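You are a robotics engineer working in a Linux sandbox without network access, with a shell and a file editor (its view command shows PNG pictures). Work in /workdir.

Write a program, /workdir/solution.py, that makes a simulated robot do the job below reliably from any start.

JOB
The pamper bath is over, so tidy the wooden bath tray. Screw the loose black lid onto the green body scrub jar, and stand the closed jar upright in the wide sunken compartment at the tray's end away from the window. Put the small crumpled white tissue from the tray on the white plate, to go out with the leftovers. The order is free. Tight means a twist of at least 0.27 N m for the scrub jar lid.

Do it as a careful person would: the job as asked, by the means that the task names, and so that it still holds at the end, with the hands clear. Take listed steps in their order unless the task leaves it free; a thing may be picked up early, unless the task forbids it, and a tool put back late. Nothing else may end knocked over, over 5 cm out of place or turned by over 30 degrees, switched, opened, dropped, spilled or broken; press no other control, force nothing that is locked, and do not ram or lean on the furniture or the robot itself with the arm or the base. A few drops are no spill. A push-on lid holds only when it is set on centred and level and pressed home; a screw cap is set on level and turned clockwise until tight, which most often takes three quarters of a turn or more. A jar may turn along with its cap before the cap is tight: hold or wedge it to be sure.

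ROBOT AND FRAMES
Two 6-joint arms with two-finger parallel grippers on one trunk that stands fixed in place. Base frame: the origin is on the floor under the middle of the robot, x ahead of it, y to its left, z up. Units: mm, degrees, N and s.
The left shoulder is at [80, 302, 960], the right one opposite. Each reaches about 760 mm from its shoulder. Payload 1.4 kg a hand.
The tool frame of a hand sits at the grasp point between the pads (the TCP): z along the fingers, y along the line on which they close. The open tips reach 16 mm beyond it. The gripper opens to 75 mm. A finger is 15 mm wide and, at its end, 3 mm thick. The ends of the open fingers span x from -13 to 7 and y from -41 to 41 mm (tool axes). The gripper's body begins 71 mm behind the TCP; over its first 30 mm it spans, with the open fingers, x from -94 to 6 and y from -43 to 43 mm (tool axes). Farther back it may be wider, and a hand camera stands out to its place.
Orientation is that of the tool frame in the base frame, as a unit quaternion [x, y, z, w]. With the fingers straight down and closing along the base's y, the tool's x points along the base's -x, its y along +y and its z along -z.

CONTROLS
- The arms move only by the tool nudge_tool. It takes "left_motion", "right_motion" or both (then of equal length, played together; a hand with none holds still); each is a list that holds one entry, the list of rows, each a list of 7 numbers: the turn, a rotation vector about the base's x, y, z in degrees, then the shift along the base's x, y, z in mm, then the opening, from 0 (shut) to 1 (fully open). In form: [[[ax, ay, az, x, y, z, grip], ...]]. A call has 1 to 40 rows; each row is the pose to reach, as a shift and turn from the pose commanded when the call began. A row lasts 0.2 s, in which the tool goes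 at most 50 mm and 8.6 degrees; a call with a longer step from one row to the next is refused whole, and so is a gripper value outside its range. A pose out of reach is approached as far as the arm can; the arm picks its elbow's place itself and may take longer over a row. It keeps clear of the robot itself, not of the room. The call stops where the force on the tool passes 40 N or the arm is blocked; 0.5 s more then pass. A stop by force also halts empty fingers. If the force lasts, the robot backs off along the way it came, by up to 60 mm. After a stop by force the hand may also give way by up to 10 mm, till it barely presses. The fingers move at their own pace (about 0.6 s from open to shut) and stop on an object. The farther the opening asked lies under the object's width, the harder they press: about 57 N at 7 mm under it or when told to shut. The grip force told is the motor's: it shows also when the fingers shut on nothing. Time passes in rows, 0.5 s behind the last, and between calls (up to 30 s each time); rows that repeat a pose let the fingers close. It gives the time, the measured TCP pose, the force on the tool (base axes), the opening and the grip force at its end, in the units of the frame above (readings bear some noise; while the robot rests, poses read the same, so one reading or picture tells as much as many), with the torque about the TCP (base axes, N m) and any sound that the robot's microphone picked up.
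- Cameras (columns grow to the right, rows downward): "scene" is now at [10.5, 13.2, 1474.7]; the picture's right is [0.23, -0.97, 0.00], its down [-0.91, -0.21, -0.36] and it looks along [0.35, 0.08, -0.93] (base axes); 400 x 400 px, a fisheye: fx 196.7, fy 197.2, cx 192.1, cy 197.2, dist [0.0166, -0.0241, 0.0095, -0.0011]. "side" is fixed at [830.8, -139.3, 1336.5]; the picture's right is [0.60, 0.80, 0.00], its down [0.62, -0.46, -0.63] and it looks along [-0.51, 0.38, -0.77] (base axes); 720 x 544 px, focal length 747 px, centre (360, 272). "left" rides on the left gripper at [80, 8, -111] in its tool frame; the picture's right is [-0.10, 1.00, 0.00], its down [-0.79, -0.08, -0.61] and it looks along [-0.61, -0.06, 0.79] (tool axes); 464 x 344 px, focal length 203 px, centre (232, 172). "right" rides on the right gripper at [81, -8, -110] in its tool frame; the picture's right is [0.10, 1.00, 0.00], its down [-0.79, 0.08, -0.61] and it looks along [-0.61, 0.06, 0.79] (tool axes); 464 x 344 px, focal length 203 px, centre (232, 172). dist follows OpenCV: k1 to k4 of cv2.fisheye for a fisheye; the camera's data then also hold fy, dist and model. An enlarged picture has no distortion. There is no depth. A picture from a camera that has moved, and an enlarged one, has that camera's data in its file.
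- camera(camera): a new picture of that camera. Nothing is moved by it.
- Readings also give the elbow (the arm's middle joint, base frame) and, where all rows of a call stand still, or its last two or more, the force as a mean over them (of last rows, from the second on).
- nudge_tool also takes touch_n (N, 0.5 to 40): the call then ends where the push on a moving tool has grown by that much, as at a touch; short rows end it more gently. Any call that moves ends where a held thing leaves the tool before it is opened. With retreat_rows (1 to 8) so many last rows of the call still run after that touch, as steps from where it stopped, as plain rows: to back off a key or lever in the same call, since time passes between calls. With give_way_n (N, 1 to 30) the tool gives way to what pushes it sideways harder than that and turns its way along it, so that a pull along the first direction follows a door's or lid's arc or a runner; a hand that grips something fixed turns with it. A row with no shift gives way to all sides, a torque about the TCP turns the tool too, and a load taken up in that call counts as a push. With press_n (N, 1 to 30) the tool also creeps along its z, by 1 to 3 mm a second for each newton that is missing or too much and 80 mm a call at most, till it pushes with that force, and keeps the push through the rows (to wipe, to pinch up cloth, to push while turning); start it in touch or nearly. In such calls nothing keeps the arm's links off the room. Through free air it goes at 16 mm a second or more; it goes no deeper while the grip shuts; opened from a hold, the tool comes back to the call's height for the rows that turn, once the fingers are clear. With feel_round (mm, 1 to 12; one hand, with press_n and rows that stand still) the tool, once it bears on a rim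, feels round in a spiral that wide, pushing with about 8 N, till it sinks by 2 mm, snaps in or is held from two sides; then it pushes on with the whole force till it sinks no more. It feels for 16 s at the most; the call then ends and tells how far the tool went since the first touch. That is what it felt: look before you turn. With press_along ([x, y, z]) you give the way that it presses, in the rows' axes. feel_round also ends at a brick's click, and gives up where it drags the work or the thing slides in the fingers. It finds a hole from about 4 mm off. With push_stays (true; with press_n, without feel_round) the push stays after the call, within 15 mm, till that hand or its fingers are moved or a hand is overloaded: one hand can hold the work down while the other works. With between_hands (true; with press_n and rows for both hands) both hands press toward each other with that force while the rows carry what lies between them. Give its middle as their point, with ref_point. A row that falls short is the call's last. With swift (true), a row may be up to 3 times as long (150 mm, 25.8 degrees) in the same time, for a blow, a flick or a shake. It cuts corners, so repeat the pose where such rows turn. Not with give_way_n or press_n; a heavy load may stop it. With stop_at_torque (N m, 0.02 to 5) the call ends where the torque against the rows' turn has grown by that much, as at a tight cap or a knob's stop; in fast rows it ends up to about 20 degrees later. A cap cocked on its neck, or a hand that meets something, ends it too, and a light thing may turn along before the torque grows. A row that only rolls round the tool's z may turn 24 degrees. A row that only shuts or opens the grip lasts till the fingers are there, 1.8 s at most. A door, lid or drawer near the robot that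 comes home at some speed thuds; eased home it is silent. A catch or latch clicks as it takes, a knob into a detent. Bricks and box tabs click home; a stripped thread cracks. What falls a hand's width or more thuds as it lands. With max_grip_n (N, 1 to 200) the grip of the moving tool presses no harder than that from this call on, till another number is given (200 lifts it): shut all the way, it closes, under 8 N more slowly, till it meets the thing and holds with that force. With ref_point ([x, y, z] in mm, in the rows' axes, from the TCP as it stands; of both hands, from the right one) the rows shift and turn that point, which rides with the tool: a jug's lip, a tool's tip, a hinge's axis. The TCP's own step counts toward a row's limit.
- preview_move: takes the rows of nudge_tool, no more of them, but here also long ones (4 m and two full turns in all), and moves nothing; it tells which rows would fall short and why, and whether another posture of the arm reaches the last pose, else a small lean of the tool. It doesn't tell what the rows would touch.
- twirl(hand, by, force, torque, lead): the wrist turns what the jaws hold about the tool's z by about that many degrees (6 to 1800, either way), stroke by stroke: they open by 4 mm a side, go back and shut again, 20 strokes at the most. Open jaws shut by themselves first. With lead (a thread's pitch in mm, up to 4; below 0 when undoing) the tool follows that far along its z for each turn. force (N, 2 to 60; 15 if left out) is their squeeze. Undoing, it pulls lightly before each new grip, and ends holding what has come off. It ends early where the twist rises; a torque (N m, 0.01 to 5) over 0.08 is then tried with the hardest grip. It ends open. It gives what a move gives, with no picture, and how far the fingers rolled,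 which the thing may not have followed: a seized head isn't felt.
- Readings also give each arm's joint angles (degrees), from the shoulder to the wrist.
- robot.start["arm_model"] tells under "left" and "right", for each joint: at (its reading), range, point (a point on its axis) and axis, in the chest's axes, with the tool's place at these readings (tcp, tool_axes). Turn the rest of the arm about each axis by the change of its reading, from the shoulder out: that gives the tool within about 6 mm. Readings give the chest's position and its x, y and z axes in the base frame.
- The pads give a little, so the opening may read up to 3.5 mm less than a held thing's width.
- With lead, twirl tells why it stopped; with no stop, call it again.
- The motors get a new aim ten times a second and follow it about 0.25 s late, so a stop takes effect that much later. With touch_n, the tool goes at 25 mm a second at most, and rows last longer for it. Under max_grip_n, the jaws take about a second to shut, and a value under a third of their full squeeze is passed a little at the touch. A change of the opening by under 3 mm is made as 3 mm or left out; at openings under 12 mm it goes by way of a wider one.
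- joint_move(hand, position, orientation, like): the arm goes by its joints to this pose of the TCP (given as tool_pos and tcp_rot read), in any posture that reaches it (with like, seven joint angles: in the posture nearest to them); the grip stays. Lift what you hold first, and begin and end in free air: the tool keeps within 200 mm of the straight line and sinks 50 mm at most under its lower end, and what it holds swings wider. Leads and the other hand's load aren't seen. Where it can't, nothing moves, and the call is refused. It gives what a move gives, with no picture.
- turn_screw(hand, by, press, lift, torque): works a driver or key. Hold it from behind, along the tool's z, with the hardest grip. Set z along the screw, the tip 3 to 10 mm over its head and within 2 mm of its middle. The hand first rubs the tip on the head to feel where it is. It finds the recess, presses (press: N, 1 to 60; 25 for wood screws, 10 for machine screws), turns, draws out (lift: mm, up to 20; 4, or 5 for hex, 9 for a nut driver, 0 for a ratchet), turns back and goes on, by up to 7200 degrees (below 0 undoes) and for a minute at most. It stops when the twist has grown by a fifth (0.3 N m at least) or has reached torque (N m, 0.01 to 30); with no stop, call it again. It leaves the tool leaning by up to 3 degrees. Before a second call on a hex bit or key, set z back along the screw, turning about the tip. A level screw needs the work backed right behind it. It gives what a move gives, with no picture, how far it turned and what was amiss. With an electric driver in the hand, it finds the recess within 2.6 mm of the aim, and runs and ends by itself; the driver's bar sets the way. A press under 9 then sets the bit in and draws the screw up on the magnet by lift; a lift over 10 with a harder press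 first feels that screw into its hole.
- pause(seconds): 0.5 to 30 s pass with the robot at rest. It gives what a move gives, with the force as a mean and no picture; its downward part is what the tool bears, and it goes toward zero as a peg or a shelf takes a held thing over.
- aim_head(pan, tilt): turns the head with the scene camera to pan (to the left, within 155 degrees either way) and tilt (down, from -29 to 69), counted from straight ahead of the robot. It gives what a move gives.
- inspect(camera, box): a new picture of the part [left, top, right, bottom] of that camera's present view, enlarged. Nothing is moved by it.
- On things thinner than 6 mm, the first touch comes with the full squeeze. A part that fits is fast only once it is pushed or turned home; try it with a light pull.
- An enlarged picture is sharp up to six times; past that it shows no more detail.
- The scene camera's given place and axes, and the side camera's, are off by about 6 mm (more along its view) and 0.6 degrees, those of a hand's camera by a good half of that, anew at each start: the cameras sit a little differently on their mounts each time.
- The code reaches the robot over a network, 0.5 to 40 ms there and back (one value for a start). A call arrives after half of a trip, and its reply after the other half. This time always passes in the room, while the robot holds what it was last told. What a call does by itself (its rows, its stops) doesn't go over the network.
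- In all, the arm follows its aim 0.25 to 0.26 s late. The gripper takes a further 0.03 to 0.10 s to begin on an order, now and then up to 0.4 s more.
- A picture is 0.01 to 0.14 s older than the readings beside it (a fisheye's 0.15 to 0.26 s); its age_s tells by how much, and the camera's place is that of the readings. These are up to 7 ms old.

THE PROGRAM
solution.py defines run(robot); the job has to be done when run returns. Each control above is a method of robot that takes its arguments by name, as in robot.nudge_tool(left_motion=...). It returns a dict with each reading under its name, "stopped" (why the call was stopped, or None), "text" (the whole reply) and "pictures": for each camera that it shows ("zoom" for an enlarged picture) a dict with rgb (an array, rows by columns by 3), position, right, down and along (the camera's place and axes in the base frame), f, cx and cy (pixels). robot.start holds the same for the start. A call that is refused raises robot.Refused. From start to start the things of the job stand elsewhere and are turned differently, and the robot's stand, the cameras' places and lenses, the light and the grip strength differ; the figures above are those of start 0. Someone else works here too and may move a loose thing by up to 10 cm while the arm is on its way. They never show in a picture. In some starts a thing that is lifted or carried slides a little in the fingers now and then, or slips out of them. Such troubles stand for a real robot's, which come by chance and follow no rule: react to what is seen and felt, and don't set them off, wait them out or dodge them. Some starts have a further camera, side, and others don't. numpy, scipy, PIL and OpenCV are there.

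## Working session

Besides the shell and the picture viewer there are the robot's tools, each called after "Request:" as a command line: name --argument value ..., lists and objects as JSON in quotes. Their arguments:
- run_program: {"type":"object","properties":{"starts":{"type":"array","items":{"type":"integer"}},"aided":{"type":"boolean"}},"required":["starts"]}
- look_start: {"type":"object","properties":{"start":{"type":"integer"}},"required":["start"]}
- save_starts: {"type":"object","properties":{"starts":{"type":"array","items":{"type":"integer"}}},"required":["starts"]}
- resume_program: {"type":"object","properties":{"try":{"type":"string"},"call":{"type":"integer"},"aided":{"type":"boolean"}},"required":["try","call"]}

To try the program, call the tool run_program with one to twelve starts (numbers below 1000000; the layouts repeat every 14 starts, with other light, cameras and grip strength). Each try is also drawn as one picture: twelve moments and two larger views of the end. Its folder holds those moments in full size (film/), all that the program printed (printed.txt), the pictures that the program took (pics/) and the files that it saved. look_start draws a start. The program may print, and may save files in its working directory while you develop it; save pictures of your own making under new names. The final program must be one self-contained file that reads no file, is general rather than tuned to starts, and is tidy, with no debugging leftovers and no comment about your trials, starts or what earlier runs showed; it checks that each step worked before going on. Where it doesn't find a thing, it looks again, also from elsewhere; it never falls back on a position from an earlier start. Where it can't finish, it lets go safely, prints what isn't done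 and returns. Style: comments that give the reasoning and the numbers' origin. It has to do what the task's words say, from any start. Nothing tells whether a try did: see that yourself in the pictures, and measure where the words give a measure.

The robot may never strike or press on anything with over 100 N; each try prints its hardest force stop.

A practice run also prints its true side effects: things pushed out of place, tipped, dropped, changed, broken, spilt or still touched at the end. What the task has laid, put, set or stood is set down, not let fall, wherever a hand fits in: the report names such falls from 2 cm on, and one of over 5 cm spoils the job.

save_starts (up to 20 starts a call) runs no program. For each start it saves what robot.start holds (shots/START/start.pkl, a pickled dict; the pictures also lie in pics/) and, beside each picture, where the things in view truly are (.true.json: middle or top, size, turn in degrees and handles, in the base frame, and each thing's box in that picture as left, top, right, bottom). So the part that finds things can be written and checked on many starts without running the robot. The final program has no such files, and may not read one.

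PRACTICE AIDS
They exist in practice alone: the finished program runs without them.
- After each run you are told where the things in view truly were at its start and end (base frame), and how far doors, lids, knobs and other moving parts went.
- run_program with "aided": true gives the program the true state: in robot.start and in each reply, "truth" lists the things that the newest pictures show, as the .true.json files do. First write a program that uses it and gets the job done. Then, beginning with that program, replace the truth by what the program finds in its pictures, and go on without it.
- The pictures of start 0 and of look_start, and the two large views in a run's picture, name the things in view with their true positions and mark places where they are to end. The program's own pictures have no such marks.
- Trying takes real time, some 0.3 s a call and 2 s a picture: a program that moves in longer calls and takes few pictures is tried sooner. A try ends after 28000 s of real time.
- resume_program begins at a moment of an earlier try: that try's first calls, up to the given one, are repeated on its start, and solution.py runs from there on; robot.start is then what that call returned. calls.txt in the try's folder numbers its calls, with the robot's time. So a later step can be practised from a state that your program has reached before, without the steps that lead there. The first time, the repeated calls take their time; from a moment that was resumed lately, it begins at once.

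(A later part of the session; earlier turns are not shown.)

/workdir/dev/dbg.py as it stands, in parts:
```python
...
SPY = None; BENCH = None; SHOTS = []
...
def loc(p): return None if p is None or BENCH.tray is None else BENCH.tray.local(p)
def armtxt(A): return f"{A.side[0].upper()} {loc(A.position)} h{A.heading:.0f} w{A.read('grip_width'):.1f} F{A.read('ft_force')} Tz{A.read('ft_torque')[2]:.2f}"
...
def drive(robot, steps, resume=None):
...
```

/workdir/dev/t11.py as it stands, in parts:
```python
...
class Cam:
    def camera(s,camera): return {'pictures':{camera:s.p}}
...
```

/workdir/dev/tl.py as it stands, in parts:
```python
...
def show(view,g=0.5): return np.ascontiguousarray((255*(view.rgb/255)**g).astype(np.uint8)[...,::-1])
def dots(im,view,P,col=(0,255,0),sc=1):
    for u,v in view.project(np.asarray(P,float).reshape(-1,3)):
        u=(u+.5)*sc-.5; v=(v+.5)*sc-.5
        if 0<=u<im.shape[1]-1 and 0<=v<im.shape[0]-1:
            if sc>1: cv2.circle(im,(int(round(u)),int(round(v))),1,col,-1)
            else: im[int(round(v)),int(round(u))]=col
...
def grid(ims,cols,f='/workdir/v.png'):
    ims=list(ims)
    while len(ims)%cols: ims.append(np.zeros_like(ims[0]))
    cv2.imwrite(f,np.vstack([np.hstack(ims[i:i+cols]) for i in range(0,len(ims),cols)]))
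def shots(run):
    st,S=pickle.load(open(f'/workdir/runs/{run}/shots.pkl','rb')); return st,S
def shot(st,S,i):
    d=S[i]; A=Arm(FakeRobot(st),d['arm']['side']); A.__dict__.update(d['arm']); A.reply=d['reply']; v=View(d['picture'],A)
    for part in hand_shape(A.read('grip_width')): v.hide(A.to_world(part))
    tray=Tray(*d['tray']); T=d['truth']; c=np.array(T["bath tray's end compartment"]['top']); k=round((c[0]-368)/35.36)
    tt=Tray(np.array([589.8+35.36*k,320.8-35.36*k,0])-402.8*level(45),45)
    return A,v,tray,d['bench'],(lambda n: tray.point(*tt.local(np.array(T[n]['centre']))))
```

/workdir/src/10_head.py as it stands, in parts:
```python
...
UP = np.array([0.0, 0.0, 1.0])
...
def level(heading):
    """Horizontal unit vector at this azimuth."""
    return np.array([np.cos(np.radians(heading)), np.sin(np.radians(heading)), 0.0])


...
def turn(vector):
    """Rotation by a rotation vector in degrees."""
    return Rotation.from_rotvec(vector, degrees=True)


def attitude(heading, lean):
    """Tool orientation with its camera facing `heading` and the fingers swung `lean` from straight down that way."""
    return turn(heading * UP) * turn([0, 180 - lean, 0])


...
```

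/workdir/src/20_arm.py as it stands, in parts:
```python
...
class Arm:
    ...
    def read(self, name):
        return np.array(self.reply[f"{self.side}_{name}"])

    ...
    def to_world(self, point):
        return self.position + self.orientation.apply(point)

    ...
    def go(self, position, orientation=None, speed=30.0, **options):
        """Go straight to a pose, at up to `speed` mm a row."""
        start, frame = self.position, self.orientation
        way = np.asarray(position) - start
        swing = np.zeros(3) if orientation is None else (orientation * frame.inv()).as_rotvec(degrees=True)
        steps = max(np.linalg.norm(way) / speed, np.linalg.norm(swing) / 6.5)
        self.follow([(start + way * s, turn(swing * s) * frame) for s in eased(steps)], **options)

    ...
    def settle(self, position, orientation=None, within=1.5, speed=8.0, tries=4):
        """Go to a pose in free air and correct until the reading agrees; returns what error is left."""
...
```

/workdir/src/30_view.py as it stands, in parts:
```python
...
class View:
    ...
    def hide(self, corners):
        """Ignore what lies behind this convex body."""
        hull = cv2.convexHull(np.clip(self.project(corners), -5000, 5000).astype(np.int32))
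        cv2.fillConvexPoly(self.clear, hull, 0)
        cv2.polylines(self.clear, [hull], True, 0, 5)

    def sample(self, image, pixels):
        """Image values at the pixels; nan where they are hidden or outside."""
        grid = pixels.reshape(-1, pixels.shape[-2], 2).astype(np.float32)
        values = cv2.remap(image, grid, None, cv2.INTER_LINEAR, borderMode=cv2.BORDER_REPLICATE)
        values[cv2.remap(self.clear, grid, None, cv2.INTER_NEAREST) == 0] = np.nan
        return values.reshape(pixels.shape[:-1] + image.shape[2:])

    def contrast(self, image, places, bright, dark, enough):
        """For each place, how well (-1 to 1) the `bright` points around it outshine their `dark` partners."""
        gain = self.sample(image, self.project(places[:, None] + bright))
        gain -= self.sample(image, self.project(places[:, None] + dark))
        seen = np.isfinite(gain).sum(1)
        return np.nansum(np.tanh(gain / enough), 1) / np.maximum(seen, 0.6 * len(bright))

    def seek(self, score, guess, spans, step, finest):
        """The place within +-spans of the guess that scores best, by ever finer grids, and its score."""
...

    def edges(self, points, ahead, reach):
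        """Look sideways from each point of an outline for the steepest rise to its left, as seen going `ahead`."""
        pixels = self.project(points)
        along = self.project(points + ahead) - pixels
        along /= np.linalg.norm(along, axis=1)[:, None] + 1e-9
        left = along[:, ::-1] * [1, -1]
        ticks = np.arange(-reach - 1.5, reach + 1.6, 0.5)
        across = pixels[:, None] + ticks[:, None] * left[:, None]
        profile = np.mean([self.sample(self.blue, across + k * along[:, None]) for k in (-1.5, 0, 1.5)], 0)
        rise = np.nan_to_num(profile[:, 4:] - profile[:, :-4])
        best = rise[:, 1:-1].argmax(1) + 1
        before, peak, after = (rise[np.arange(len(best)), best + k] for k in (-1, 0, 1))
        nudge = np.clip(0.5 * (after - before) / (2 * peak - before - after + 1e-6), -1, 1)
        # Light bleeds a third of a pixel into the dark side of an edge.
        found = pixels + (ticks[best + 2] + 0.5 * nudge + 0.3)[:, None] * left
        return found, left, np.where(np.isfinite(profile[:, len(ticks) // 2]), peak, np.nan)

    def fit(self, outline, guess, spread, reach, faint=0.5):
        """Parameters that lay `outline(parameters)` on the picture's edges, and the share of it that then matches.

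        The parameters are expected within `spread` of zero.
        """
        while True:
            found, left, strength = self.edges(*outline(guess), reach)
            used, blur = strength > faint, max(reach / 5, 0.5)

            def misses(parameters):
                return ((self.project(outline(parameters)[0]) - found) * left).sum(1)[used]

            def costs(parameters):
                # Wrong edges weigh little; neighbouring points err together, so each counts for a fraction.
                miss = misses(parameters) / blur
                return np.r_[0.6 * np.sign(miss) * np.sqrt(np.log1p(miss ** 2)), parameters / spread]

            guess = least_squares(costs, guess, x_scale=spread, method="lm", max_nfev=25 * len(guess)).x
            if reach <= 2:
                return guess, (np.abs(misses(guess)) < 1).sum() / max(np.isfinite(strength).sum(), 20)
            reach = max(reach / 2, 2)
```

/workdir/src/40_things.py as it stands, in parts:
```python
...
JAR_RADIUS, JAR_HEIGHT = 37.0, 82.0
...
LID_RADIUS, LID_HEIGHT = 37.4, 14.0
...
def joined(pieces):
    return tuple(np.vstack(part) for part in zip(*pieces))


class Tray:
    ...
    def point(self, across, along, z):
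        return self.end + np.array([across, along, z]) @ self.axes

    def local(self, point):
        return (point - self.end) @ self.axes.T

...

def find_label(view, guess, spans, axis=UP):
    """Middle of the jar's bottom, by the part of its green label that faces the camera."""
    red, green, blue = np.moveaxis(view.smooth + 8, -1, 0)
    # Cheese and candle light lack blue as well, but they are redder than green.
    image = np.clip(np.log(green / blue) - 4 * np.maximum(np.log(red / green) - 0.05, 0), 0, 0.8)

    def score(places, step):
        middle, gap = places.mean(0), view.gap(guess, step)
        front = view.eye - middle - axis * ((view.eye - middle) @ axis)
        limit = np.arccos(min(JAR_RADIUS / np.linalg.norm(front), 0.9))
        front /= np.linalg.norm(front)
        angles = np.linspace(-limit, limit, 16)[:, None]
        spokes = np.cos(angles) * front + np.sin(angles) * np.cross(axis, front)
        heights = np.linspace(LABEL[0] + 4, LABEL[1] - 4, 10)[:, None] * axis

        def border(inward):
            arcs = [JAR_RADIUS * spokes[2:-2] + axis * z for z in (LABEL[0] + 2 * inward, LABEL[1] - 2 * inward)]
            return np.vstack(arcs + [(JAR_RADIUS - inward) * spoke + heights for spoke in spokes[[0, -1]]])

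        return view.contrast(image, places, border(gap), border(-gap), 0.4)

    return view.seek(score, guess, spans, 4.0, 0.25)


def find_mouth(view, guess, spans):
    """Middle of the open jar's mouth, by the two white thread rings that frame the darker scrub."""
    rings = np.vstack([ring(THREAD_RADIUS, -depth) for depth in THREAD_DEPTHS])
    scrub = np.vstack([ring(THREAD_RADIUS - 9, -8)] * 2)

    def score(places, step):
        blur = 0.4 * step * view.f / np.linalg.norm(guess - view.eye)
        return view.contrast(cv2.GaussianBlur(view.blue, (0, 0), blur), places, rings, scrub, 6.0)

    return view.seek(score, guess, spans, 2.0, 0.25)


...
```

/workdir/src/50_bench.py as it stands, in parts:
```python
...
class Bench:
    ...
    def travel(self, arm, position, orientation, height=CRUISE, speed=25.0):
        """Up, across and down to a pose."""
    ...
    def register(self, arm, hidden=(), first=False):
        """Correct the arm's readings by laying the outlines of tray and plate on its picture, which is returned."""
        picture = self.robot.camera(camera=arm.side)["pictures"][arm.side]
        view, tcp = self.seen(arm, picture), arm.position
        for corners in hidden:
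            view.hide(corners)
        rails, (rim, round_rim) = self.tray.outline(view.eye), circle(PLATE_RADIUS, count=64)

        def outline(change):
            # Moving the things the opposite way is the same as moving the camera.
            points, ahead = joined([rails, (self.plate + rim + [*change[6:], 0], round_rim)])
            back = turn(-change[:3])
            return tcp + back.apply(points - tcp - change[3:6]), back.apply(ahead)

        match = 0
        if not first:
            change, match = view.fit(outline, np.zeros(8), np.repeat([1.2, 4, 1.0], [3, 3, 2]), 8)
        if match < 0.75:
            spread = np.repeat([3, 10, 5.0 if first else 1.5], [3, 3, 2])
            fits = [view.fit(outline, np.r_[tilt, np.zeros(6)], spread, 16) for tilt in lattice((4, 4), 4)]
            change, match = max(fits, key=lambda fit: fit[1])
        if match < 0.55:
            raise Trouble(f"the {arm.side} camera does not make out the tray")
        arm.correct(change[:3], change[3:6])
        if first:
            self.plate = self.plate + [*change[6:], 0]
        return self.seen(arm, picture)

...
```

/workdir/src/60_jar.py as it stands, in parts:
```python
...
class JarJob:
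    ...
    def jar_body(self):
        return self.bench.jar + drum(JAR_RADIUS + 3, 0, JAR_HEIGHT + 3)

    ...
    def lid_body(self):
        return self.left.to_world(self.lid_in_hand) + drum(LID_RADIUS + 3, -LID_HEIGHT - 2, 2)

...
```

View /workdir/v.png

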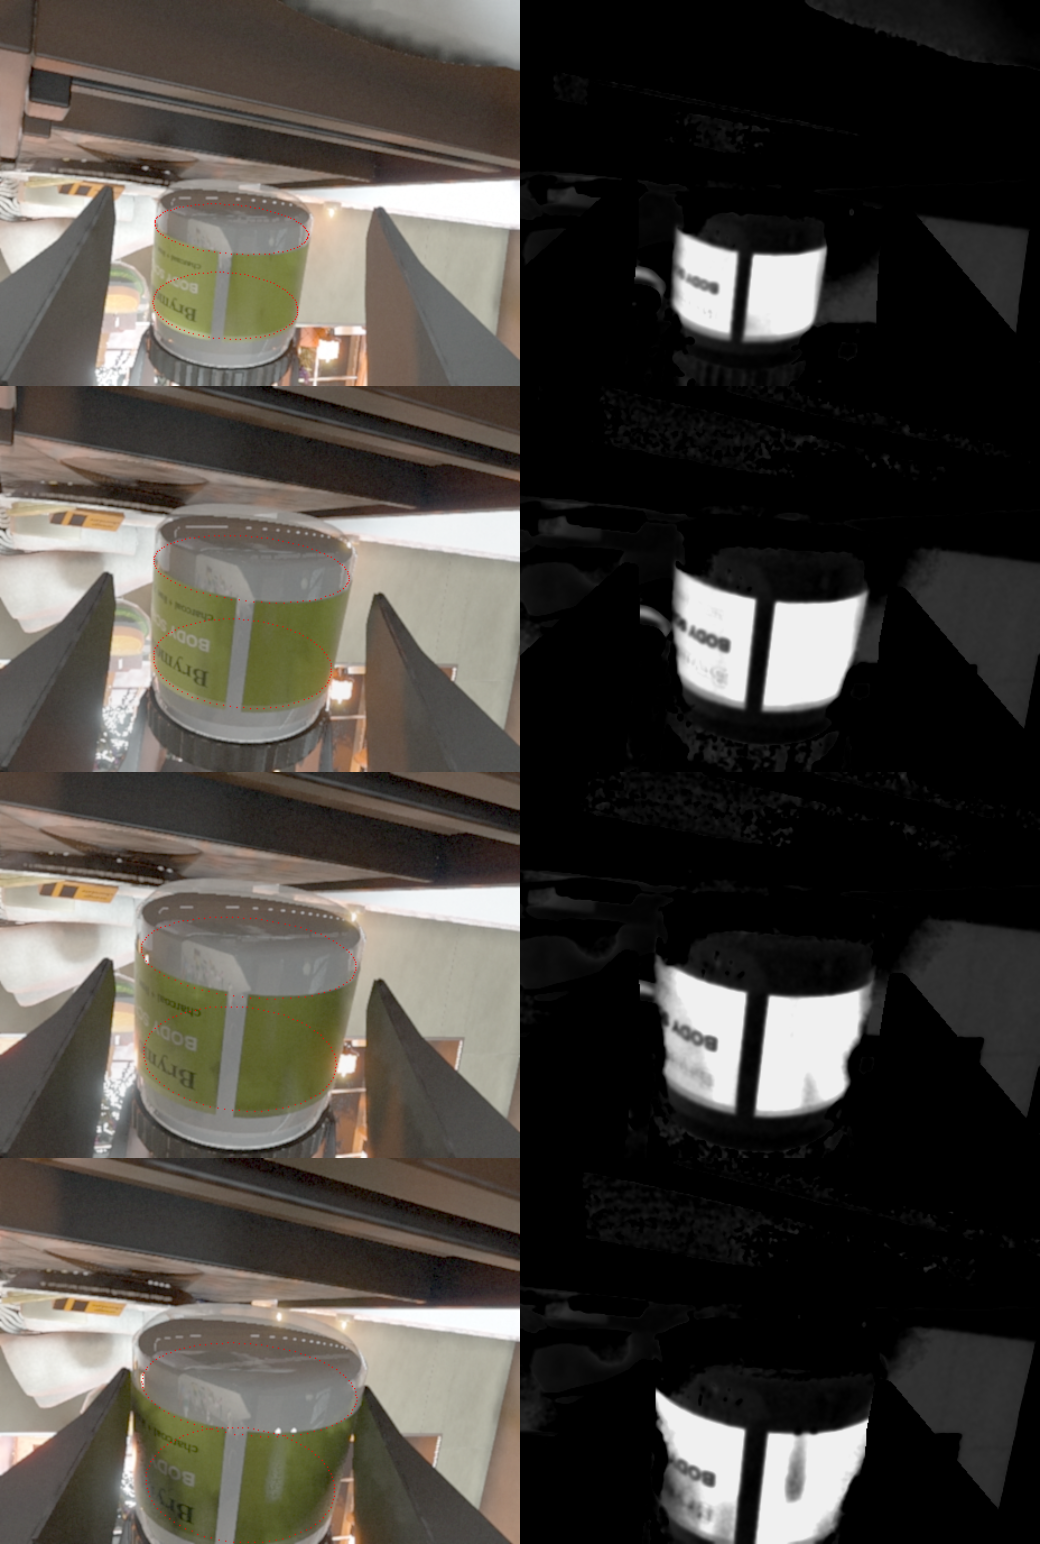

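```bash
cd /workdir && grep -v '^ *$' runs/029_start3/printed.txt | cut -c1-220
```

```text
0 0.55 -0.40 L [  0.1 107.  701.9] h11 w73.7 F[ 3.6 -2.6 -6. ] Tz0.47 71.6 lag -2.6 | jar [ 10.1  99.7 654. ] t17 y161 lid [  5.9 109.6 689. ] t17 y-43
1 0.55 -0.39 L [  0.1 107.1 701.9] h11 w73.7 F[ 2.9 -1.2 -5.3] Tz0.50 71.6 lag -3.04 | jar [ 10.1  99.7 654. ] t17 y161 lid [  5.9 109.6 689. ] t17 y-44
2 0.58 -0.35 L [  0.3 107.5 701.9] h10 w73.7 F[ 2.8 -2.8 -5.6] Tz0.52 71.6 lag -2.76 | jar [ 10.1  99.7 654. ] t17 y160 lid [  5.9 109.6 690. ] t17 y-45
3 0.57 -0.42 L [  0.4 107.5 701.9] h9 w73.7 F[ 1.3 -1.6 -5.4] Tz0.52 71.6 lag -3.14 | jar [ 10.8 100.4 655. ] t17 y160 lid [  5.9 109.6 690. ] t17 y-46
4 0.55 -0.44 L [  0.5 107.6 701.9] h8 w73.7 F[ 2.  -2.1 -4.1] Tz0.49 71.6 lag -3.01 | jar [ 10.8 100.4 655. ] t17 y160 lid [  6.6 110.3 690. ] t17 y-47
5 0.58 -0.40 L [  0.5 107.8 702. ] h7 w73.7 F[ 2.7 -1.5 -4.7] Tz0.53 71.6 lag -3.15 | jar [ 10.8 100.4 655. ] t17 y160 lid [  6.6 110.3 690. ] t17 y-48
6 0.56 -0.45 L [  0.8 108.1 701.7] h6 w73.7 F[ 4.5 -2.6 -5.7] Tz0.50 71.6 lag -2.68 | jar [ 10.8 100.4 655. ] t17 y160 lid [  6.6 110.3 690. ] t17 y-49
7 0.49 -0.39 L [  0.9 107.9 701.7] h5 w73.7 F[ 3.5 -2.2 -4.8] Tz0.44 71.6 lag -2.93 | jar [ 10.8 100.4 655. ] t17 y160 lid [  6.6 110.3 690. ] t17 y-50
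8 0.57 -0.48 L [  0.9 108.1 701.7] h4 w73.7 F[ 4.7 -2.1 -5.5] Tz0.49 71.6 lag -2.77 | jar [ 10.8 100.4 655. ] t17 y160 lid [  6.6 110.3 690. ] t17 y-51
9 0.69 -0.46 L [  1.  108.2 701.7] h4 w73.7 F[ 0.4 -1.8 -4. ] Tz0.64 71.6 lag -3.81 | jar [ 10.8 100.4 655. ] t17 y160 lid [  6.6 110.3 690. ] t17 y-51
10 0.69 -0.50 L [  1.1 108.3 701.8] h4 w73.7 F[ 0.3 -1.5 -4.8] Tz0.65 71.6 lag -3.79 | jar [ 11.5 101.1 655. ] t17 y160 lid [  7.3 111.  690. ] t17 y-51
11 0.73 -0.51 L [  1.2 108.5 701.9] h4 w73.7 F[ 3.  -2.4 -5.3] Tz0.67 71.6 lag -3.64 | jar [ 11.5 101.1 655. ] t17 y160 lid [  7.3 111.  690. ] t17 y-51
12 0.72 -0.51 L [  1.4 108.6 702.4] h4 w73.7 F[ 0.5 -1.3 -4.9] Tz0.68 71.6 lag -3.79 | jar [ 11.5 101.1 655. ] t17 y160 lid [  8.  110.3 690. ] t17 y-51
13 0.68 -0.47 L [  1.5 108.6 702.4] h4 w73.7 F[ 0.1 -1.5 -4.4] Tz0.65 71.6 lag -3.78 | jar [ 11.5 101.1 655. ] t17 y160 lid [  8.  110.3 690. ] t17 y-51
14 0.69 -0.49 L [  1.5 108.8 702.6] h4 w73.7 F[ 0.4 -1.2 -5.3] Tz0.64 71.6 lag -3.68 | jar [ 11.5 101.1 655. ] t17 y160 lid [  8.  110.3 690. ] t17 y-51
15 0.73 -0.58 L [  1.5 108.8 702.6] h4 w73.7 F[ 0.7 -1.  -4.7] Tz0.67 71.6 lag -3.76 | jar [ 11.5 101.1 655. ] t17 y160 lid [  7.3 111.  690. ] t17 y-51
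16 0.73 -0.52 L [  2.  109.4 702.5] h4 w73.7 F[ 3.  -3.1 -6.6] Tz0.66 71.6 lag -3.63 | jar [ 12.2 101.9 655. ] t17 y160 lid [  8.7 111.  690. ] t17 y-51
17 0.75 -0.59 L [  2.3 109.6 702.6] h4 w73.7 F[ 4.1 -2.  -5.9] Tz0.66 71.6 lag -3.74 | jar [ 12.2 101.9 655. ] t17 y160 lid [  8.7 111.  690. ] t17 y-51
18 0.73 -0.54 L [  2.4 109.7 702.6] h3 w73.7 F[ 3.7 -2.2 -5.3] Tz0.66 71.6 lag -3.68 | jar [ 12.2 101.9 655. ] t17 y160 lid [  8.7 111.  690. ] t17 y-51
19 0.75 -0.56 L [  2.4 109.8 702.6] h3 w73.7 F[ 4.2 -2.6 -6.1] Tz0.67 71.6 lag -3.65 | jar [ 12.9 102.6 655. ] t17 y160 lid [  8.7 111.  690. ] t17 y-51
20 0.74 -0.56 L [  2.5 110.  702.5] h3 w73.7 F[ 2.  -2.3 -5.2] Tz0.67 71.6 lag -3.78 | jar [ 12.9 102.6 656. ] t17 y160 lid [  9.4 111.8 690. ] t17 y-51
21 0.75 -0.62 L [  2.6 110.1 702.6] h3 w73.7 F[ 3.  -2.  -5.1] Tz0.66 71.6 lag -3.64 | jar [ 12.9 102.6 656. ] t17 y159 lid [  9.4 111.8 691. ] t17 y-52
22 0.73 -0.55 L [  2.6 110.3 702.8] h3 w73.7 F[ 2.  -2.3 -5. ] Tz0.68 71.6 lag -3.65 | jar [ 12.9 102.6 656. ] t17 y159 lid [  9.4 111.8 691. ] t17 y-52
23 0.77 -0.53 L [  2.6 110.3 702.9] h3 w73.7 F[ 3.3 -1.9 -5.7] Tz0.71 71.6 lag -3.76 | jar [ 12.9 102.6 656. ] t17 y159 lid [  9.4 111.8 691. ] t17 y-52
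  [0] screw R [ 24.   74.8 639. ] h66 w71.6 F[-0.8 -0.7  1.2] Tz-0.48 | jar [ 12.9 102.6 656. ] t17 y159 lid [  9.4 111.8 691. ] t17 y-52
  [1] screw L [  2.6 110.3 702.9] h3 w73.7 F[ 3.3 -1.9 -5.7] Tz0.71 | jar [ 12.9 102.6 656. ] t17 y159 lid [  9.4 111.8 691. ] t17 y-52
== screw2 call 162 t174.4 L [  2.6 110.3 702.9] h3 w73.7 F[ 3.3 -1.9 -5.7] Tz0.71 | jar [ 12.9 102.6 656. ] t17 y159 lid [  9.4 111.8 691. ] t17 y-52
```

```bash
cd /workdir
python3 - <<'E'
p='/workdir/src/30_view.py'; s=open(p).read()
s=s.replace("def edges(self, points, ahead, reach):","def edges(self, image, points, ahead, reach):")
s=s.replace("self.sample(self.blue, across + k","self.sample(image, across + k")
s=s.replace("def fit(self, outline, guess, spread, reach, faint=0.5):","def fit(self, image, outline, guess, spread, reach, faint=0.5):")
s=s.replace("self.edges(*outline(guess), reach)","self.edges(image, *outline(guess), reach)")
open(p,'w').write(s)
p='/workdir/src/40_things.py'; s=open(p).read()
s=s.replace("view.fit(outline,","view.fit(view.blue, outline,")
a=s.index("def find_label"); b=s.index("def find_mouth")
s=s[:a]+'''def greenness(view):
    """Bright where the jar's label shows. Cheese and candle light lack blue as well, but are redder than green."""
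    red, green, blue = np.moveaxis(view.smooth + 8, -1, 0)
    return np.clip(np.log(green / blue) - 4 * np.maximum(np.log(red / green) - 0.05, 0), 0, 0.8)


def label_outline(eye, bottom, axis, inward=0.0):
    """The border of the label's part that faces the eye, anticlockwise, and the way on from each point."""
    front = eye - bottom - axis * ((eye - bottom) @ axis)
    limit = np.arccos(min(JAR_RADIUS / np.linalg.norm(front), 0.9))
    front /= np.linalg.norm(front)
    angles = np.linspace(-limit, limit, 20)[:, None]
    spokes = np.cos(angles) * front + np.sin(angles) * np.cross(axis, front)
    arc, onward = JAR_RADIUS * spokes[2:-2], np.cross(axis, spokes[2:-2])
    heights, upward = np.linspace(LABEL[0] + 4, LABEL[1] - 4, 12)[:, None] * axis, np.tile(axis, (12, 1))
    return joined([(arc + axis * (LABEL[0] + 2 * inward), onward), (arc + axis * (LABEL[1] - 2 * inward), -onward),
                   ((JAR_RADIUS - inward) * spokes[-1] + heights, upward),
                   ((JAR_RADIUS - inward) * spokes[0] + heights, -upward)])


def find_label(view, guess, spans, axis=UP):
    """Middle of the jar's bottom, by its green label."""
    image = greenness(view)

    def score(places, step):
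        middle, gap = places.mean(0), view.gap(guess, step)
        inner, outer = (label_outline(view.eye, middle, axis, inward)[0] for inward in (gap, -gap))
        return view.contrast(image, places, inner, outer, 0.4)

    return view.seek(score, guess, spans, 4.0, 0.25)


def fit_label(view, guess, axis, span):
    """The jar seen from its side: the middle of its bottom, its axis, and how well they match."""
    rough = find_label(view, guess, (span, span, span), axis)[0]

    def moved(change):
        tilted = turn(change[3:]).apply(axis)
        return rough + change[:3] + np.mean(LABEL) * (axis - tilted), tilted

    def outline(change):
        bottom, tilted = moved(change)
        points, ahead = label_outline(view.eye, bottom, tilted)
        return bottom + points, ahead

    change, match = view.fit(greenness(view), outline, np.zeros(6), np.repeat([8, 5.0], 3), 12, faint=0.1)
    return moved(change), match


'''+s[b:]
open(p,'w').write(s)
p='/workdir/src/50_bench.py'; s=open(p).read()
s=s.replace("view.fit(outline,","view.fit(view.blue, outline,")
open(p,'w').write(s)
E
cd dev; cat > u3.py <<'E'
from tl import *
st,S=shots('028_start3'); ims=[]
for LABEL in ((12,53),(12,54),(11,54)):
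  for i in range(5):
    A,v,tray,b,tru=shot(st,S,i); jar,lid=tru('body scrub jar'),tru('scrub jar lid'); ax=np.array([10.8,27.3,95.6])/100; bot=jar-41*ax
    (f,a),m=fit_label(v,bot,ax,12); print(LABEL,tray.local(f),tray.local(f-A.offset),a*100,round(m,2))
    im=show(v); dots(im,v,f+label_outline(v.eye,f,a)[0],(0,0,255),1.0001)
    if LABEL==(12,53): ims+= [cv2.resize(im,(520,386))]
grid(ims,3)
E
python3 u3.py
```

```text
(12, 53) [ 12.2  90.2 623.7] [ 12.2  90.2 623.7] [12.5 21.4 96.9] 0.75
(12, 53) [  7.6  86.4 617.6] [  9.9  89.7 623.3] [12.1 21.5 96.9] 0.61
(12, 53) [  9.3  92.6 620.2] [  8.4  96.6 625.7] [11.  15.8 98.1] 0.5
(12, 53) [ 10.4  86.3 618.3] [  7.6  94.4 624.8] [10.8 18.7 97.7] 0.49
(12, 53) [  9.1  91.9 620.7] [  6.2 100.  627.2] [13.2 18.  97.5] 0.79
(12, 54) [ 12.2  90.2 623.7] [ 12.2  90.2 623.7] [12.5 21.4 96.9] 0.75
(12, 54) [  7.6  86.4 617.6] [  9.9  89.7 623.3] [12.1 21.5 96.9] 0.61
(12, 54) [  9.3  92.6 620.2] [  8.4  96.6 625.7] [11.  15.8 98.1] 0.5
(12, 54) [ 10.4  86.3 618.3] [  7.6  94.4 624.8] [10.8 18.7 97.7] 0.49
(12, 54) [  9.1  91.9 620.7] [  6.2 100.  627.2] [13.2 18.  97.5] 0.79
(11, 54) [ 12.2  90.2 623.7] [ 12.2  90.2 623.7] [12.5 21.4 96.9] 0.75
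(11, 54) [  7.6  86.4 617.6] [  9.9  89.7 623.3] [12.1 21.5 96.9] 0.61
(11, 54) [  9.3  92.6 620.2] [  8.4  96.6 625.7] [11.  15.8 98.1] 0.5
(11, 54) [ 10.4  86.3 618.3] [  7.6  94.4 624.8] [10.8 18.7 97.7] 0.49
(11, 54) [  9.1  91.9 620.7] [  6.2 100.  627.2] [13.2 18.  97.5] 0.79
```

View /workdir/v.png

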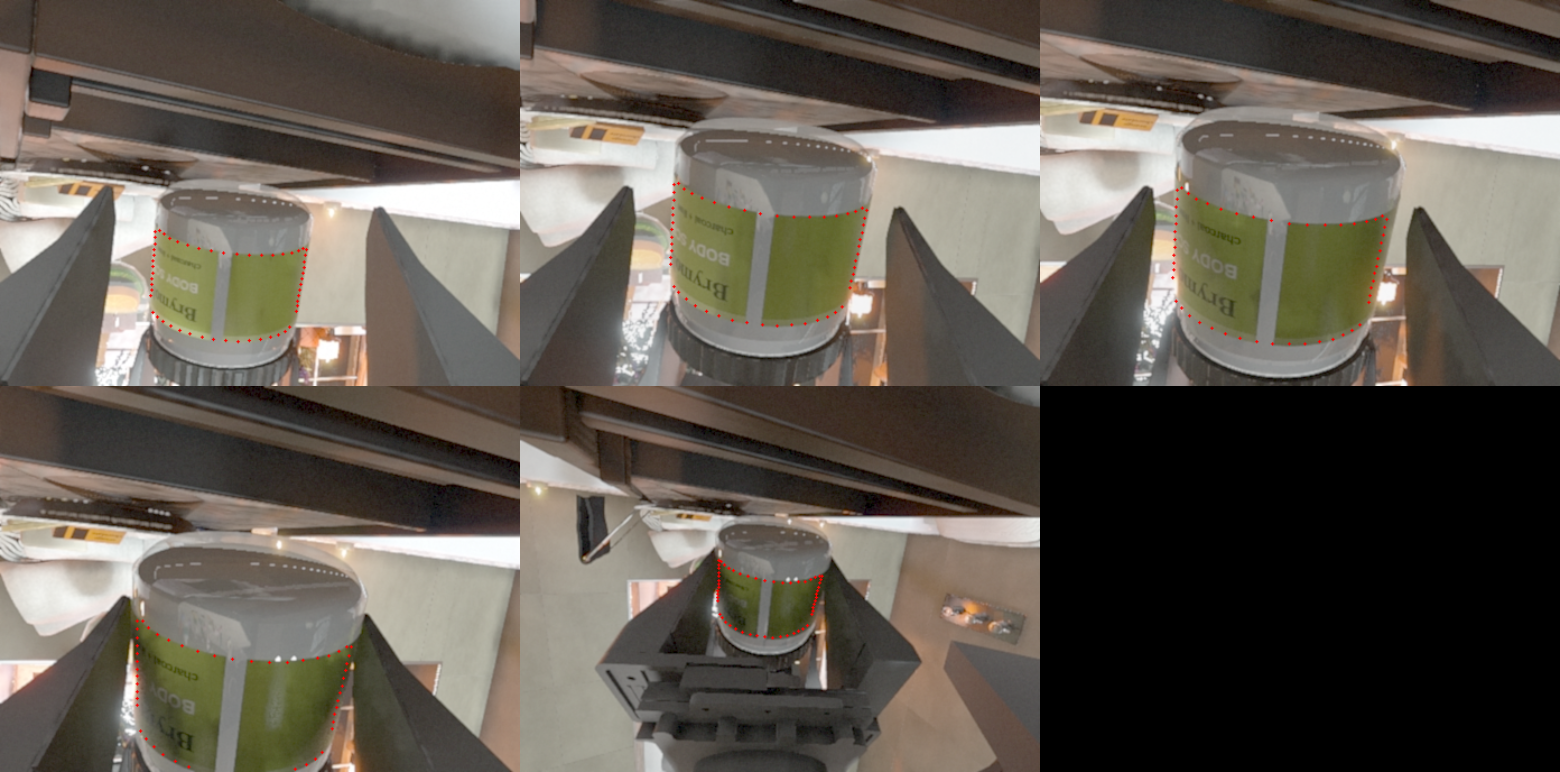

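```bash
cd /workdir
cat > dev/r4.py <<'E'
VERBOSE = False
def lid_pose(j, bottom, heading, tip):
    frame = attitude(heading, j.lean + tip)
    axis = frame.apply(attitude(0, j.lean).inv().apply(UP))
    return bottom + LID_HEIGHT * axis - frame.apply(j.lid_in_hand), frame
def show(b, tag):
    SPY.camera(camera='left'); print('  ', tag, armtxt(b.left), '| jar', tru('body scrub jar'), 'lid', tru('scrub jar lid'))
def trial(b, j):
    L = b.left; H = 75; f = level(H); s = level(H + 90)
    for n, (ef, es) in enumerate([(0, 0), (-3.5, 3.5), (-3.5, -3.5), (3, 0), (-3, 4), (0, -4)]):
        rim = b.jar + JAR_HEIGHT * UP
        b.travel(L, *lid_pose(j, rim + 20 * UP + 40 * f, H, 0), height=690, speed=15)
        body = j.lid_body()
        view = b.register(L, [j.jar_body(), body]); view.hide(body)
        m, match = find_mouth(view, rim, (16, 16, 0)); b.jar = m - JAR_HEIGHT * UP
        print('trial', ef, es, 'mouth', loc(m), round(match, 2))
        rim = m + ef * f + es * s
        L.settle(*lid_pose(j, rim - 6 * f + 12 * UP, H, 10), within=1.5, tries=3)
        L.go(*lid_pose(j, rim - 6 * f, H, 10), speed=3, touching=True); show(b, 'down')
        L.go(*lid_pose(j, rim + 3 * f, H, 10), speed=2, touching=True); show(b, 'drag')
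        L.go(*lid_pose(j, rim + 4 * f - 10 * UP, H, 0), speed=1.5, push=2.0); show(b, 'level')
        print('   depth', (rim[2] + LID_HEIGHT - L.to_world(j.lid_in_hand)[2]).round(1))
        L.go(L.position + 22 * UP, speed=4); show(b, 'up')
def run(robot):
    drive(robot, [('trial', trial)], resume=('026_start3', 'take_lid'))
    print(' ' * 2500)
E
./build r4
```

```text
935 solution.py
```

Request:
resume_program --try "026_start3" --call 44 --aided true

```text
start 3: the program ran to its end; ended at 158 s after 67 calls; force stops 0; side effects: scrub jar/cap is still touched; picture: runs/030_start3/film.png
truly, at the start (base frame, mm): body scrub jar middle [448.0, 166.0, 629.0], turned -51.0 degrees; bath tray's end compartment top [403.0, 64.0, 570.0], turned -45.0 degrees; crumpled tissue middle [629.0, 400.0, 604.0], turned -15.0 degrees; snack plate middle [608.0, 238.0, 598.0], turned -45.0 degrees; scrub jar lid middle [516.0, 106.0, 595.0], turned -45.0 degrees; orange slice middle [687.0, 369.0, 733.0], turned -52.0 degrees; wine glass middle [697.0, 380.0, 697.0], turned -45.0 degrees; lime slice middle [698.0, 381.0, 721.0], turned -50.0 degrees; crumpled wrapper middle [595.0, 363.0, 599.0], turned -35.0 degrees; orange slice middle [708.0, 390.0, 722.0], turned -44.0 degrees; chocolate bar middle [656.0, 270.0, 604.0], turned -56.0 degrees; bath tray middle [625.0, 286.0, 580.0], turned -45.0 degrees
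truly, at the end (base frame, mm): body scrub jar middle [409.0, 58.0, 611.0], turned -52.0 degrees; bath tray's end compartment top [403.0, 64.0, 570.0], turned -45.0 degrees; crumpled tissue middle [629.0, 400.0, 604.0], turned -15.0 degrees; snack plate middle [608.0, 238.0, 598.0], turned -45.0 degrees; scrub jar lid middle [417.0, 52.0, 678.0], turned 20.0 degrees; cheese slice middle [642.0, 200.0, 606.0], turned -33.0 degrees; cheese slice middle [640.0, 201.0, 602.0], turned -38.0 degrees; chocolate bar middle [656.0, 270.0, 604.0], turned -56.0 degrees; bath tray middle [625.0, 286.0, 580.0], turned -45.0 degrees; crumpled wrapper middle [595.0, 363.0, 599.0], turned -35.0 degrees; orange slice middle [687.0, 369.0, 733.0], turned -52.0 degrees; make-up cloth middle [814.0, 197.0, 647.0], its own corners [[778.0, 156.0, 594.0], [860.0, 237.0, 603.0], [848.0, 234.0, 591.0], [762.0, 157.0, 597.0]], 12% lying open; wine glass middle [697.0, 380.0, 697.0], turned -45.0 degrees; lime slice middle [698.0, 381.0, 721.0], turned -50.0 degrees; wire book rest middle [817.0, 233.0, 667.0], turned to -0.0 degrees (shut 0.0, open 35.0)
truly, parts that move: wire book rest turns from 0 (shut) to 35 (open) degrees: -0 at the start, -0 to -0 on the way, -0 at the end
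```

```bash
cd /workdir && grep -v '^ *$' runs/030_start3/printed.txt | cut -c1-220
```

```text
trial 0 0 mouth [ 19.   87.6 652. ] 0.8
   down L [ 28.   74.8 671.9] h74 w73.7 F[-3.3  2.8  2.5] Tz0.04 | jar [ 19.3  89.1 611. ] t0 y-51 lid [ 27.8  83.5 660. ] t10 y19
   drag L [ 24.7  79.8 672.2] h74 w73.7 F[ 1.7 -4.5 -0.2] Tz0.02 | jar [ 18.6  89.8 611. ] t0 y-52 lid [ 24.2  85.6 660. ] t9 y19
   level L [ 25.1  83.7 671.3] h75 w73.7 F[ 2.  -3.   4.4] Tz0.07 | jar [ 18.6  89.8 611. ] t0 y-52 lid [ 23.5  87.7 659. ] t1 y19
   depth -0.4
   up L [ 24.2  83.2 692.5] h74 w73.7 F[ 2.2 -0.9 -1.7] Tz-0.01 | jar [ 18.6  89.8 611. ] t0 y-52 lid [ 22.1  87.7 680. ] t1 y19
trial -3.5 3.5 mouth [ 17.9  88.3 652. ] 0.82
   down L [ 27.7  70.9 672.1] h75 w73.7 F[-0.8  2.   1.4] Tz0.02 | jar [ 18.6  89.8 611. ] t0 y-52 lid [ 27.8  82.1 660. ] t10 y20
   drag L [ 21.3  78.1 671. ] h75 w73.7 F[ 3.  -3.1 -1.7] Tz0.00 | jar [ 18.6  89.8 611. ] t0 y-52 lid [ 21.4  87.  659. ] t10 y20
   level L [ 19.3  82.9 663.3] h74 w73.7 F[ 2.3 -2.5  0.1] Tz0.04 | jar [ 17.9  90.5 611. ] t0 y-51 lid [ 17.9  90.5 651. ] t0 y20
   depth 7.5
   up L [ 17.7  82.7 683.7] h74 w73.7 F[ 1.  -0.6 -1.6] Tz-0.01 | jar [  8.7  88.4 611. ] t0 y-51 lid [ 17.2  89.8 671. ] t0 y20
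trial -3.5 -3.5 mouth [  8.4  87.3 652. ] 0.8
   down L [ 21.4  72.6 673.3] h75 w73.7 F[-2.7  2.9  4.3] Tz-0.02 | jar [  8.7  88.4 611. ] t0 y-51 lid [ 20.7  83.5 662. ] t9 y20
   drag L [ 20.9  76.8 674.2] h74 w73.7 F[ 1.2 -3.5 -0.5] Tz0.03 | jar [  8.7  88.4 611. ] t0 y-51 lid [ 20.7  84.9 662. ] t9 y19
   level L [ 21.2  80.8 671.7] h74 w73.7 F[ 1.1 -3.5  3.7] Tz0.07 | jar [  8.7  88.4 611. ] t0 y-52 lid [ 19.3  86.3 659. ] t1 y19
   depth -0.8
   up L [ 20.8  81.  693.6] h74 w73.7 F[ 3.2 -1.6 -2.8] Tz-0.02 | jar [  8.7  88.4 611. ] t0 y-52 lid [ 19.3  87.7 680. ] t1 y19
trial 3 0 mouth [  8.2  87.1 652. ] 0.83
   down L [ 17.   76.8 674.8] h75 w73.7 F[-3.9  3.6  3.5] Tz0.05 | jar [  8.7  88.4 611. ] t0 y-52 lid [ 15.   87.7 663. ] t9 y20
   drag L [ 16.8  79.7 674.7] h74 w73.7 F[ 2.2 -5.3 -0.1] Tz0.10 | jar [  8.7  88.4 611. ] t0 y-52 lid [ 15.8  87.  662. ] t9 y19
   level L [ 16.3  83.7 672.2] h75 w73.7 F[ 2.2 -3.1  4.2] Tz0.08 | jar [  8.   89.1 611. ] t0 y-52 lid [ 15.   89.1 660. ] t2 y20
   depth -1.4
   up L [ 15.8  83.1 692.8] h75 w73.7 F[ 2.3 -0.7 -2.4] Tz-0.01 | jar [  8.   89.1 611. ] t0 y-52 lid [ 13.6  89.1 680. ] t2 y20
trial -3 4 mouth [  8.2  87.1 652. ] 0.81
   down L [ 14.7  69.2 670.2] h75 w73.7 F[-3.2  3.8  1.8] Tz0.05 | jar [  8.   89.1 611. ] t0 y-52 lid [ 12.9  79.9 658. ] t10 y20
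   drag L [ 10.4  77.1 669.2] h75 w73.7 F[ 2.5 -3.  -2.4] Tz0.03 | jar [  8.   89.1 611. ] t0 y-52 lid [  8.7  85.6 657. ] t9 y19
   level L [ 11.2  81.5 670.3] h75 w73.7 F[ 1.6 -3.7  5.5] Tz0.03 | jar [  8.   89.1 611. ] t0 y-52 lid [  8.7  88.4 658. ] t1 y20
   depth 0.4
   up L [ 10.8  81.3 691.7] h74 w73.7 F[ 1.5 -3.  -2.8] Tz0.03 | jar [  8.   89.1 611. ] t0 y-52 lid [  8.   87.7 679. ] t1 y19
trial 0 -4 mouth [  8.   87.3 652. ] 0.81
   down L [ 23.7  77.  675.3] h75 w73.7 F[-3.1  1.8  4.5] Tz-0.02 | jar [  8.   89.1 611. ] t0 y-52 lid [ 22.8  87.  663. ] t9 y20
   drag L [ 23.   80.1 675.8] h75 w73.7 F[ 1.2 -4.3 -0.3] Tz0.04 | jar [  8.   89.1 611. ] t0 y-52 lid [ 22.8  88.4 663. ] t9 y20
   level L [ 22.9  85.5 672. ] h75 w73.7 F[ 1.9 -3.9  3.7] Tz0.06 | jar [  8.   89.1 611. ] t0 y-52 lid [ 21.4  91.2 659. ] t2 y20
   depth -1.1
   up L [ 19.5  84.7 691.3] h75 w73.7 F[ 0.9 -0.9 -3.3] Tz0.03 | jar [  8.   89.1 611. ] t0 y-52 lid [ 17.9  90.5 678. ] t1 y20
== trial call 111 t157.5 L [ 19.5  84.7 691.3] h75 w73.7 F[ 0.9 -0.9 -3.3] Tz0.03 | jar [  8.   89.1 611. ] t0 y-52 lid [ 17.9  90.5 678. ] t1 y20
```

```bash
cd /workdir
python3 - <<'E'
s=open('/workdir/dev/r4.py').read()
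s=s.replace("[(0, 0), (-3.5, 3.5), (-3.5, -3.5), (3, 0), (-3, 4), (0, -4)]","[(0, 0), (0, -4), (0, 4), (3, -3), (-3, -3), (-3, 3)]")
s=s.replace("rim - 6 * f + 12 * UP, H, 10), within=1.5, tries=3","rim - 15 * f + 14 * UP, H, 12), within=2, tries=3")
s=s.replace("rim - 6 * f, H, 10), speed=3, touching=True","rim - 15 * f - 1 * UP, H, 12), speed=3, push=2.0")
s=s.replace("rim + 3 * f, H, 10), speed=2, touching=True","rim + 7 * f - 3 * UP, H, 12), speed=2, push=4.0")
s=s.replace("rim + 4 * f - 10 * UP, H, 0), speed=1.5, push=2.0","rim + 7 * f - 9 * UP, H, 0), speed=1.5, push=4.0")
s=s.replace("L.go(L.position + 22 * UP, speed=4); show(b, 'up')","L.go(L.position - 3 * f, speed=2, touching=True); L.go(L.position + 22 * UP, speed=2); show(b, 'up')")
open('/workdir/dev/r4.py','w').write(s)
E
./build r4
```

```text
935 solution.py
```

Request:
resume_program --try "026_start3" --call 44 --aided true

```text
start 3: the program ran to its end; ended at 188 s after 73 calls; force stops 0; side effects: scrub jar/cap is still touched; picture: runs/031_start3/film.png
truly, at the start (base frame, mm): body scrub jar middle [448.0, 166.0, 629.0], turned -51.0 degrees; bath tray's end compartment top [403.0, 64.0, 570.0], turned -45.0 degrees; crumpled tissue middle [629.0, 400.0, 604.0], turned -15.0 degrees; snack plate middle [608.0, 238.0, 598.0], turned -45.0 degrees; scrub jar lid middle [516.0, 106.0, 595.0], turned -45.0 degrees; orange slice middle [687.0, 369.0, 733.0], turned -52.0 degrees; wine glass middle [697.0, 380.0, 697.0], turned -45.0 degrees; lime slice middle [698.0, 381.0, 721.0], turned -50.0 degrees; crumpled wrapper middle [595.0, 363.0, 599.0], turned -35.0 degrees; orange slice middle [708.0, 390.0, 722.0], turned -44.0 degrees; chocolate bar middle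 [656.0, 270.0, 604.0], turned -56.0 degrees; bath tray middle [625.0, 286.0, 580.0], turned -45.0 degrees
truly, at the end (base frame, mm): body scrub jar middle [417.0, 63.0, 611.0], turned -68.0 degrees; bath tray's end compartment top [403.0, 64.0, 570.0], turned -45.0 degrees; crumpled tissue middle [629.0, 400.0, 604.0], turned -15.0 degrees; snack plate middle [608.0, 238.0, 598.0], turned -45.0 degrees; scrub jar lid middle [413.0, 51.0, 680.0], turned 20.0 degrees; cheese slice middle [642.0, 200.0, 606.0], turned -34.0 degrees; cheese slice middle [640.0, 201.0, 602.0], turned -38.0 degrees; chocolate bar middle [656.0, 270.0, 604.0], turned -56.0 degrees; bath tray middle [625.0, 286.0, 580.0], turned -45.0 degrees; crumpled wrapper middle [595.0, 363.0, 599.0], turned -35.0 degrees; orange slice middle [686.0, 369.0, 735.0], turned -52.0 degrees; make-up cloth middle [814.0, 197.0, 647.0], its own corners [[778.0, 156.0, 594.0], [860.0, 237.0, 603.0], [848.0, 234.0, 591.0], [762.0, 157.0, 597.0]], 12% lying open; wine glass middle [697.0, 380.0, 697.0], turned -45.0 degrees; lime slice middle [698.0, 381.0, 721.0], turned -50.0 degrees; wire book rest middle [817.0, 233.0, 667.0], turned to -0.0 degrees (shut 0.0, open 35.0)
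truly, parts that move: wire book rest turns from 0 (shut) to 35 (open) degrees: -0 at the start, -0 to -0 on the way, -0 at the end
```

```bash
cd /workdir && grep -v '^ *$' runs/031_start3/printed.txt | cut -c1-220
```

```text
trial 0 0 mouth [ 18.6  87.6 652. ] 0.81
   down L [ 32.1  65.7 670.1] h75 w73.7 F[-3.8  3.1  4.1] Tz0.01 | jar [ 19.3  89.1 611. ] t0 y-51 lid [ 32.  75. 658.] t12 y20
   drag L [ 23.1  75.2 669.7] h74 w73.7 F[ 1.  -5.1  2.7] Tz0.12 | jar [ 15.  92. 611.] t0 y-59 lid [ 23.5  80.6 658. ] t11 y18
   level L [ 22.2  80.9 671.4] h74 w73.7 F[ 0.4 -3.   5.7] Tz0.05 | jar [ 15.8  92.7 611. ] t0 y-59 lid [ 20.7  83.5 659. ] t1 y19
   depth -0.5
   up L [ 23.9  78.  694.2] h74 w73.7 F[ 3.  -1.2 -2.3] Tz0.02 | jar [ 15.  92. 611.] t0 y-59 lid [ 22.1  83.5 681. ] t0 y19
trial 0 -4 mouth [ 15.4  90.8 652. ] 0.83
   down L [ 31.2  71.3 671.8] h75 w73.7 F[-4.4  3.   6.4] Tz0.06 | jar [ 15.  92. 611.] t0 y-59 lid [ 29.9  82.8 660. ] t12 y19
   drag L [ 26.1  78.8 671.3] h74 w73.7 F[ 0.9 -5.   4.1] Tz0.13 | jar [ 15.   94.8 611. ] t0 y-61 lid [ 24.9  86.3 659. ] t10 y18
   level L [ 23.6  84.6 671.7] h74 w73.7 F[ 0.5 -4.   5.5] Tz0.02 | jar [ 14.3  95.5 611. ] t0 y-61 lid [ 22.1  89.1 659. ] t1 y19
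   depth -0.8
   up L [ 25.   81.7 693.5] h74 w73.7 F[ 1.  -1.  -3.6] Tz-0.04 | jar [ 15.   94.8 611. ] t0 y-61 lid [ 22.1  89.1 680. ] t1 y20
trial 0 4 mouth [ 14.7  93.3 652. ] 0.82
   down L [ 23.7  69.5 668.4] h75 w73.7 F[-3.7  4.3  4.3] Tz0.08 | jar [ 15.   94.8 611. ] t0 y-61 lid [ 22.1  80.6 657. ] t12 y20
   drag L [ 18.7  78.9 668.2] h74 w73.7 F[ 1.9 -6.3  2.8] Tz0.06 | jar [ 13.6  97.6 611. ] t0 y-62 lid [ 17.9  86.3 656. ] t11 y19
   level L [ 18.1  84.2 671.4] h74 w73.7 F[ 1.9 -4.6  5.8] Tz0.06 | jar [ 13.6  97.6 611. ] t0 y-62 lid [ 15.8  89.8 659. ] t1 y19
   depth -0.5
   up L [ 19.   80.9 692.8] h75 w73.7 F[ 4.  -2.8 -2.4] Tz-0.04 | jar [ 13.6  97.6 611. ] t0 y-62 lid [ 16.5  89.1 680. ] t0 y20
trial 3 -3 mouth [ 13.3  95.7 652. ] 0.8
   down L [ 28.9  77.7 673. ] h75 w73.7 F[-3.7  3.2  4.9] Tz0.01 | jar [ 13.6  97.6 611. ] t0 y-62 lid [ 28.5  89.8 661. ] t12 y19
   drag L [ 24.6  82.5 672.3] h74 w73.7 F[ 1.1 -5.5  4.2] Tz0.11 | jar [ 12.2  97.6 611. ] t0 y-64 lid [ 24.2  89.8 660. ] t10 y19
   level L [ 23.4  88.2 671.5] h74 w73.7 F[-1.1 -3.8  5.7] Tz0.03 | jar [ 12.2  97.6 611. ] t0 y-64 lid [ 22.1  93.4 660. ] t2 y19
   depth -0.5
   up L [ 24.5  84.2 694.2] h74 w73.7 F[ 4.  -1.3 -2.4] Tz-0.03 | jar [ 12.2  97.6 611. ] t0 y-64 lid [ 22.8  92.7 681. ] t1 y19
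trial -3 -3 mouth [ 12.3  96.8 652. ] 0.81
   down L [ 29.   74.2 670.9] h74 w73.7 F[-4.   2.3  3.7] Tz0.02 | jar [ 12.2  97.6 611. ] t0 y-64 lid [ 27.8  84.9 659. ] t13 y19
   drag L [ 24.9  80.1 670.8] h74 w73.7 F[-0.4 -4.2  3.2] Tz0.11 | jar [ 11.5  98.3 611. ] t0 y-66 lid [ 24.2  87.  659. ] t11 y19
   level L [ 23.9  86.4 671.3] h74 w73.7 F[ 2.5 -4.3  5.4] Tz0.08 | jar [ 11.5  98.3 611. ] t0 y-66 lid [ 22.1  90.5 659. ] t1 y19
   depth -0.3
   up L [ 25.   83.  692.9] h74 w73.7 F[ 2.7 -2.5 -2.4] Tz-0.03 | jar [ 11.5  98.3 611. ] t0 y-66 lid [ 22.1  90.5 680. ] t1 y20
trial -3 3 mouth [ 11.2  97.2 652. ] 0.8
   down L [ 20.5  70.9 667.6] h75 w73.7 F[-3.4  3.8  3.1] Tz0.11 | jar [ 11.5  98.3 611. ] t0 y-66 lid [ 20.   81.3 656. ] t13 y19
   drag L [ 17.2  77.5 668.3] h74 w73.7 F[ 0.5 -5.4  3.8] Tz0.07 | jar [ 10.1  98.3 611. ] t0 y-68 lid [ 16.5  84.9 657. ] t11 y18
   level L [ 16.6  83.4 671.5] h74 w73.7 F[ 0.9 -4.1  5.2] Tz0.12 | jar [ 10.1  98.3 611. ] t0 y-68 lid [ 15.   87.7 659. ] t1 y19
   depth -0.5
   up L [ 17.7  79.8 693.3] h74 w73.7 F[ 3.1 -1.  -2.2] Tz-0.02 | jar [ 10.1  98.3 611. ] t0 y-68 lid [ 15.8  87.  680. ] t1 y20
== trial call 117 t187.9 L [ 17.7  79.8 693.3] h74 w73.7 F[ 3.1 -1.  -2.2] Tz-0.02 | jar [ 10.1  98.3 611. ] t0 y-68 lid [ 15.8  87.  680. ] t1 y20
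```

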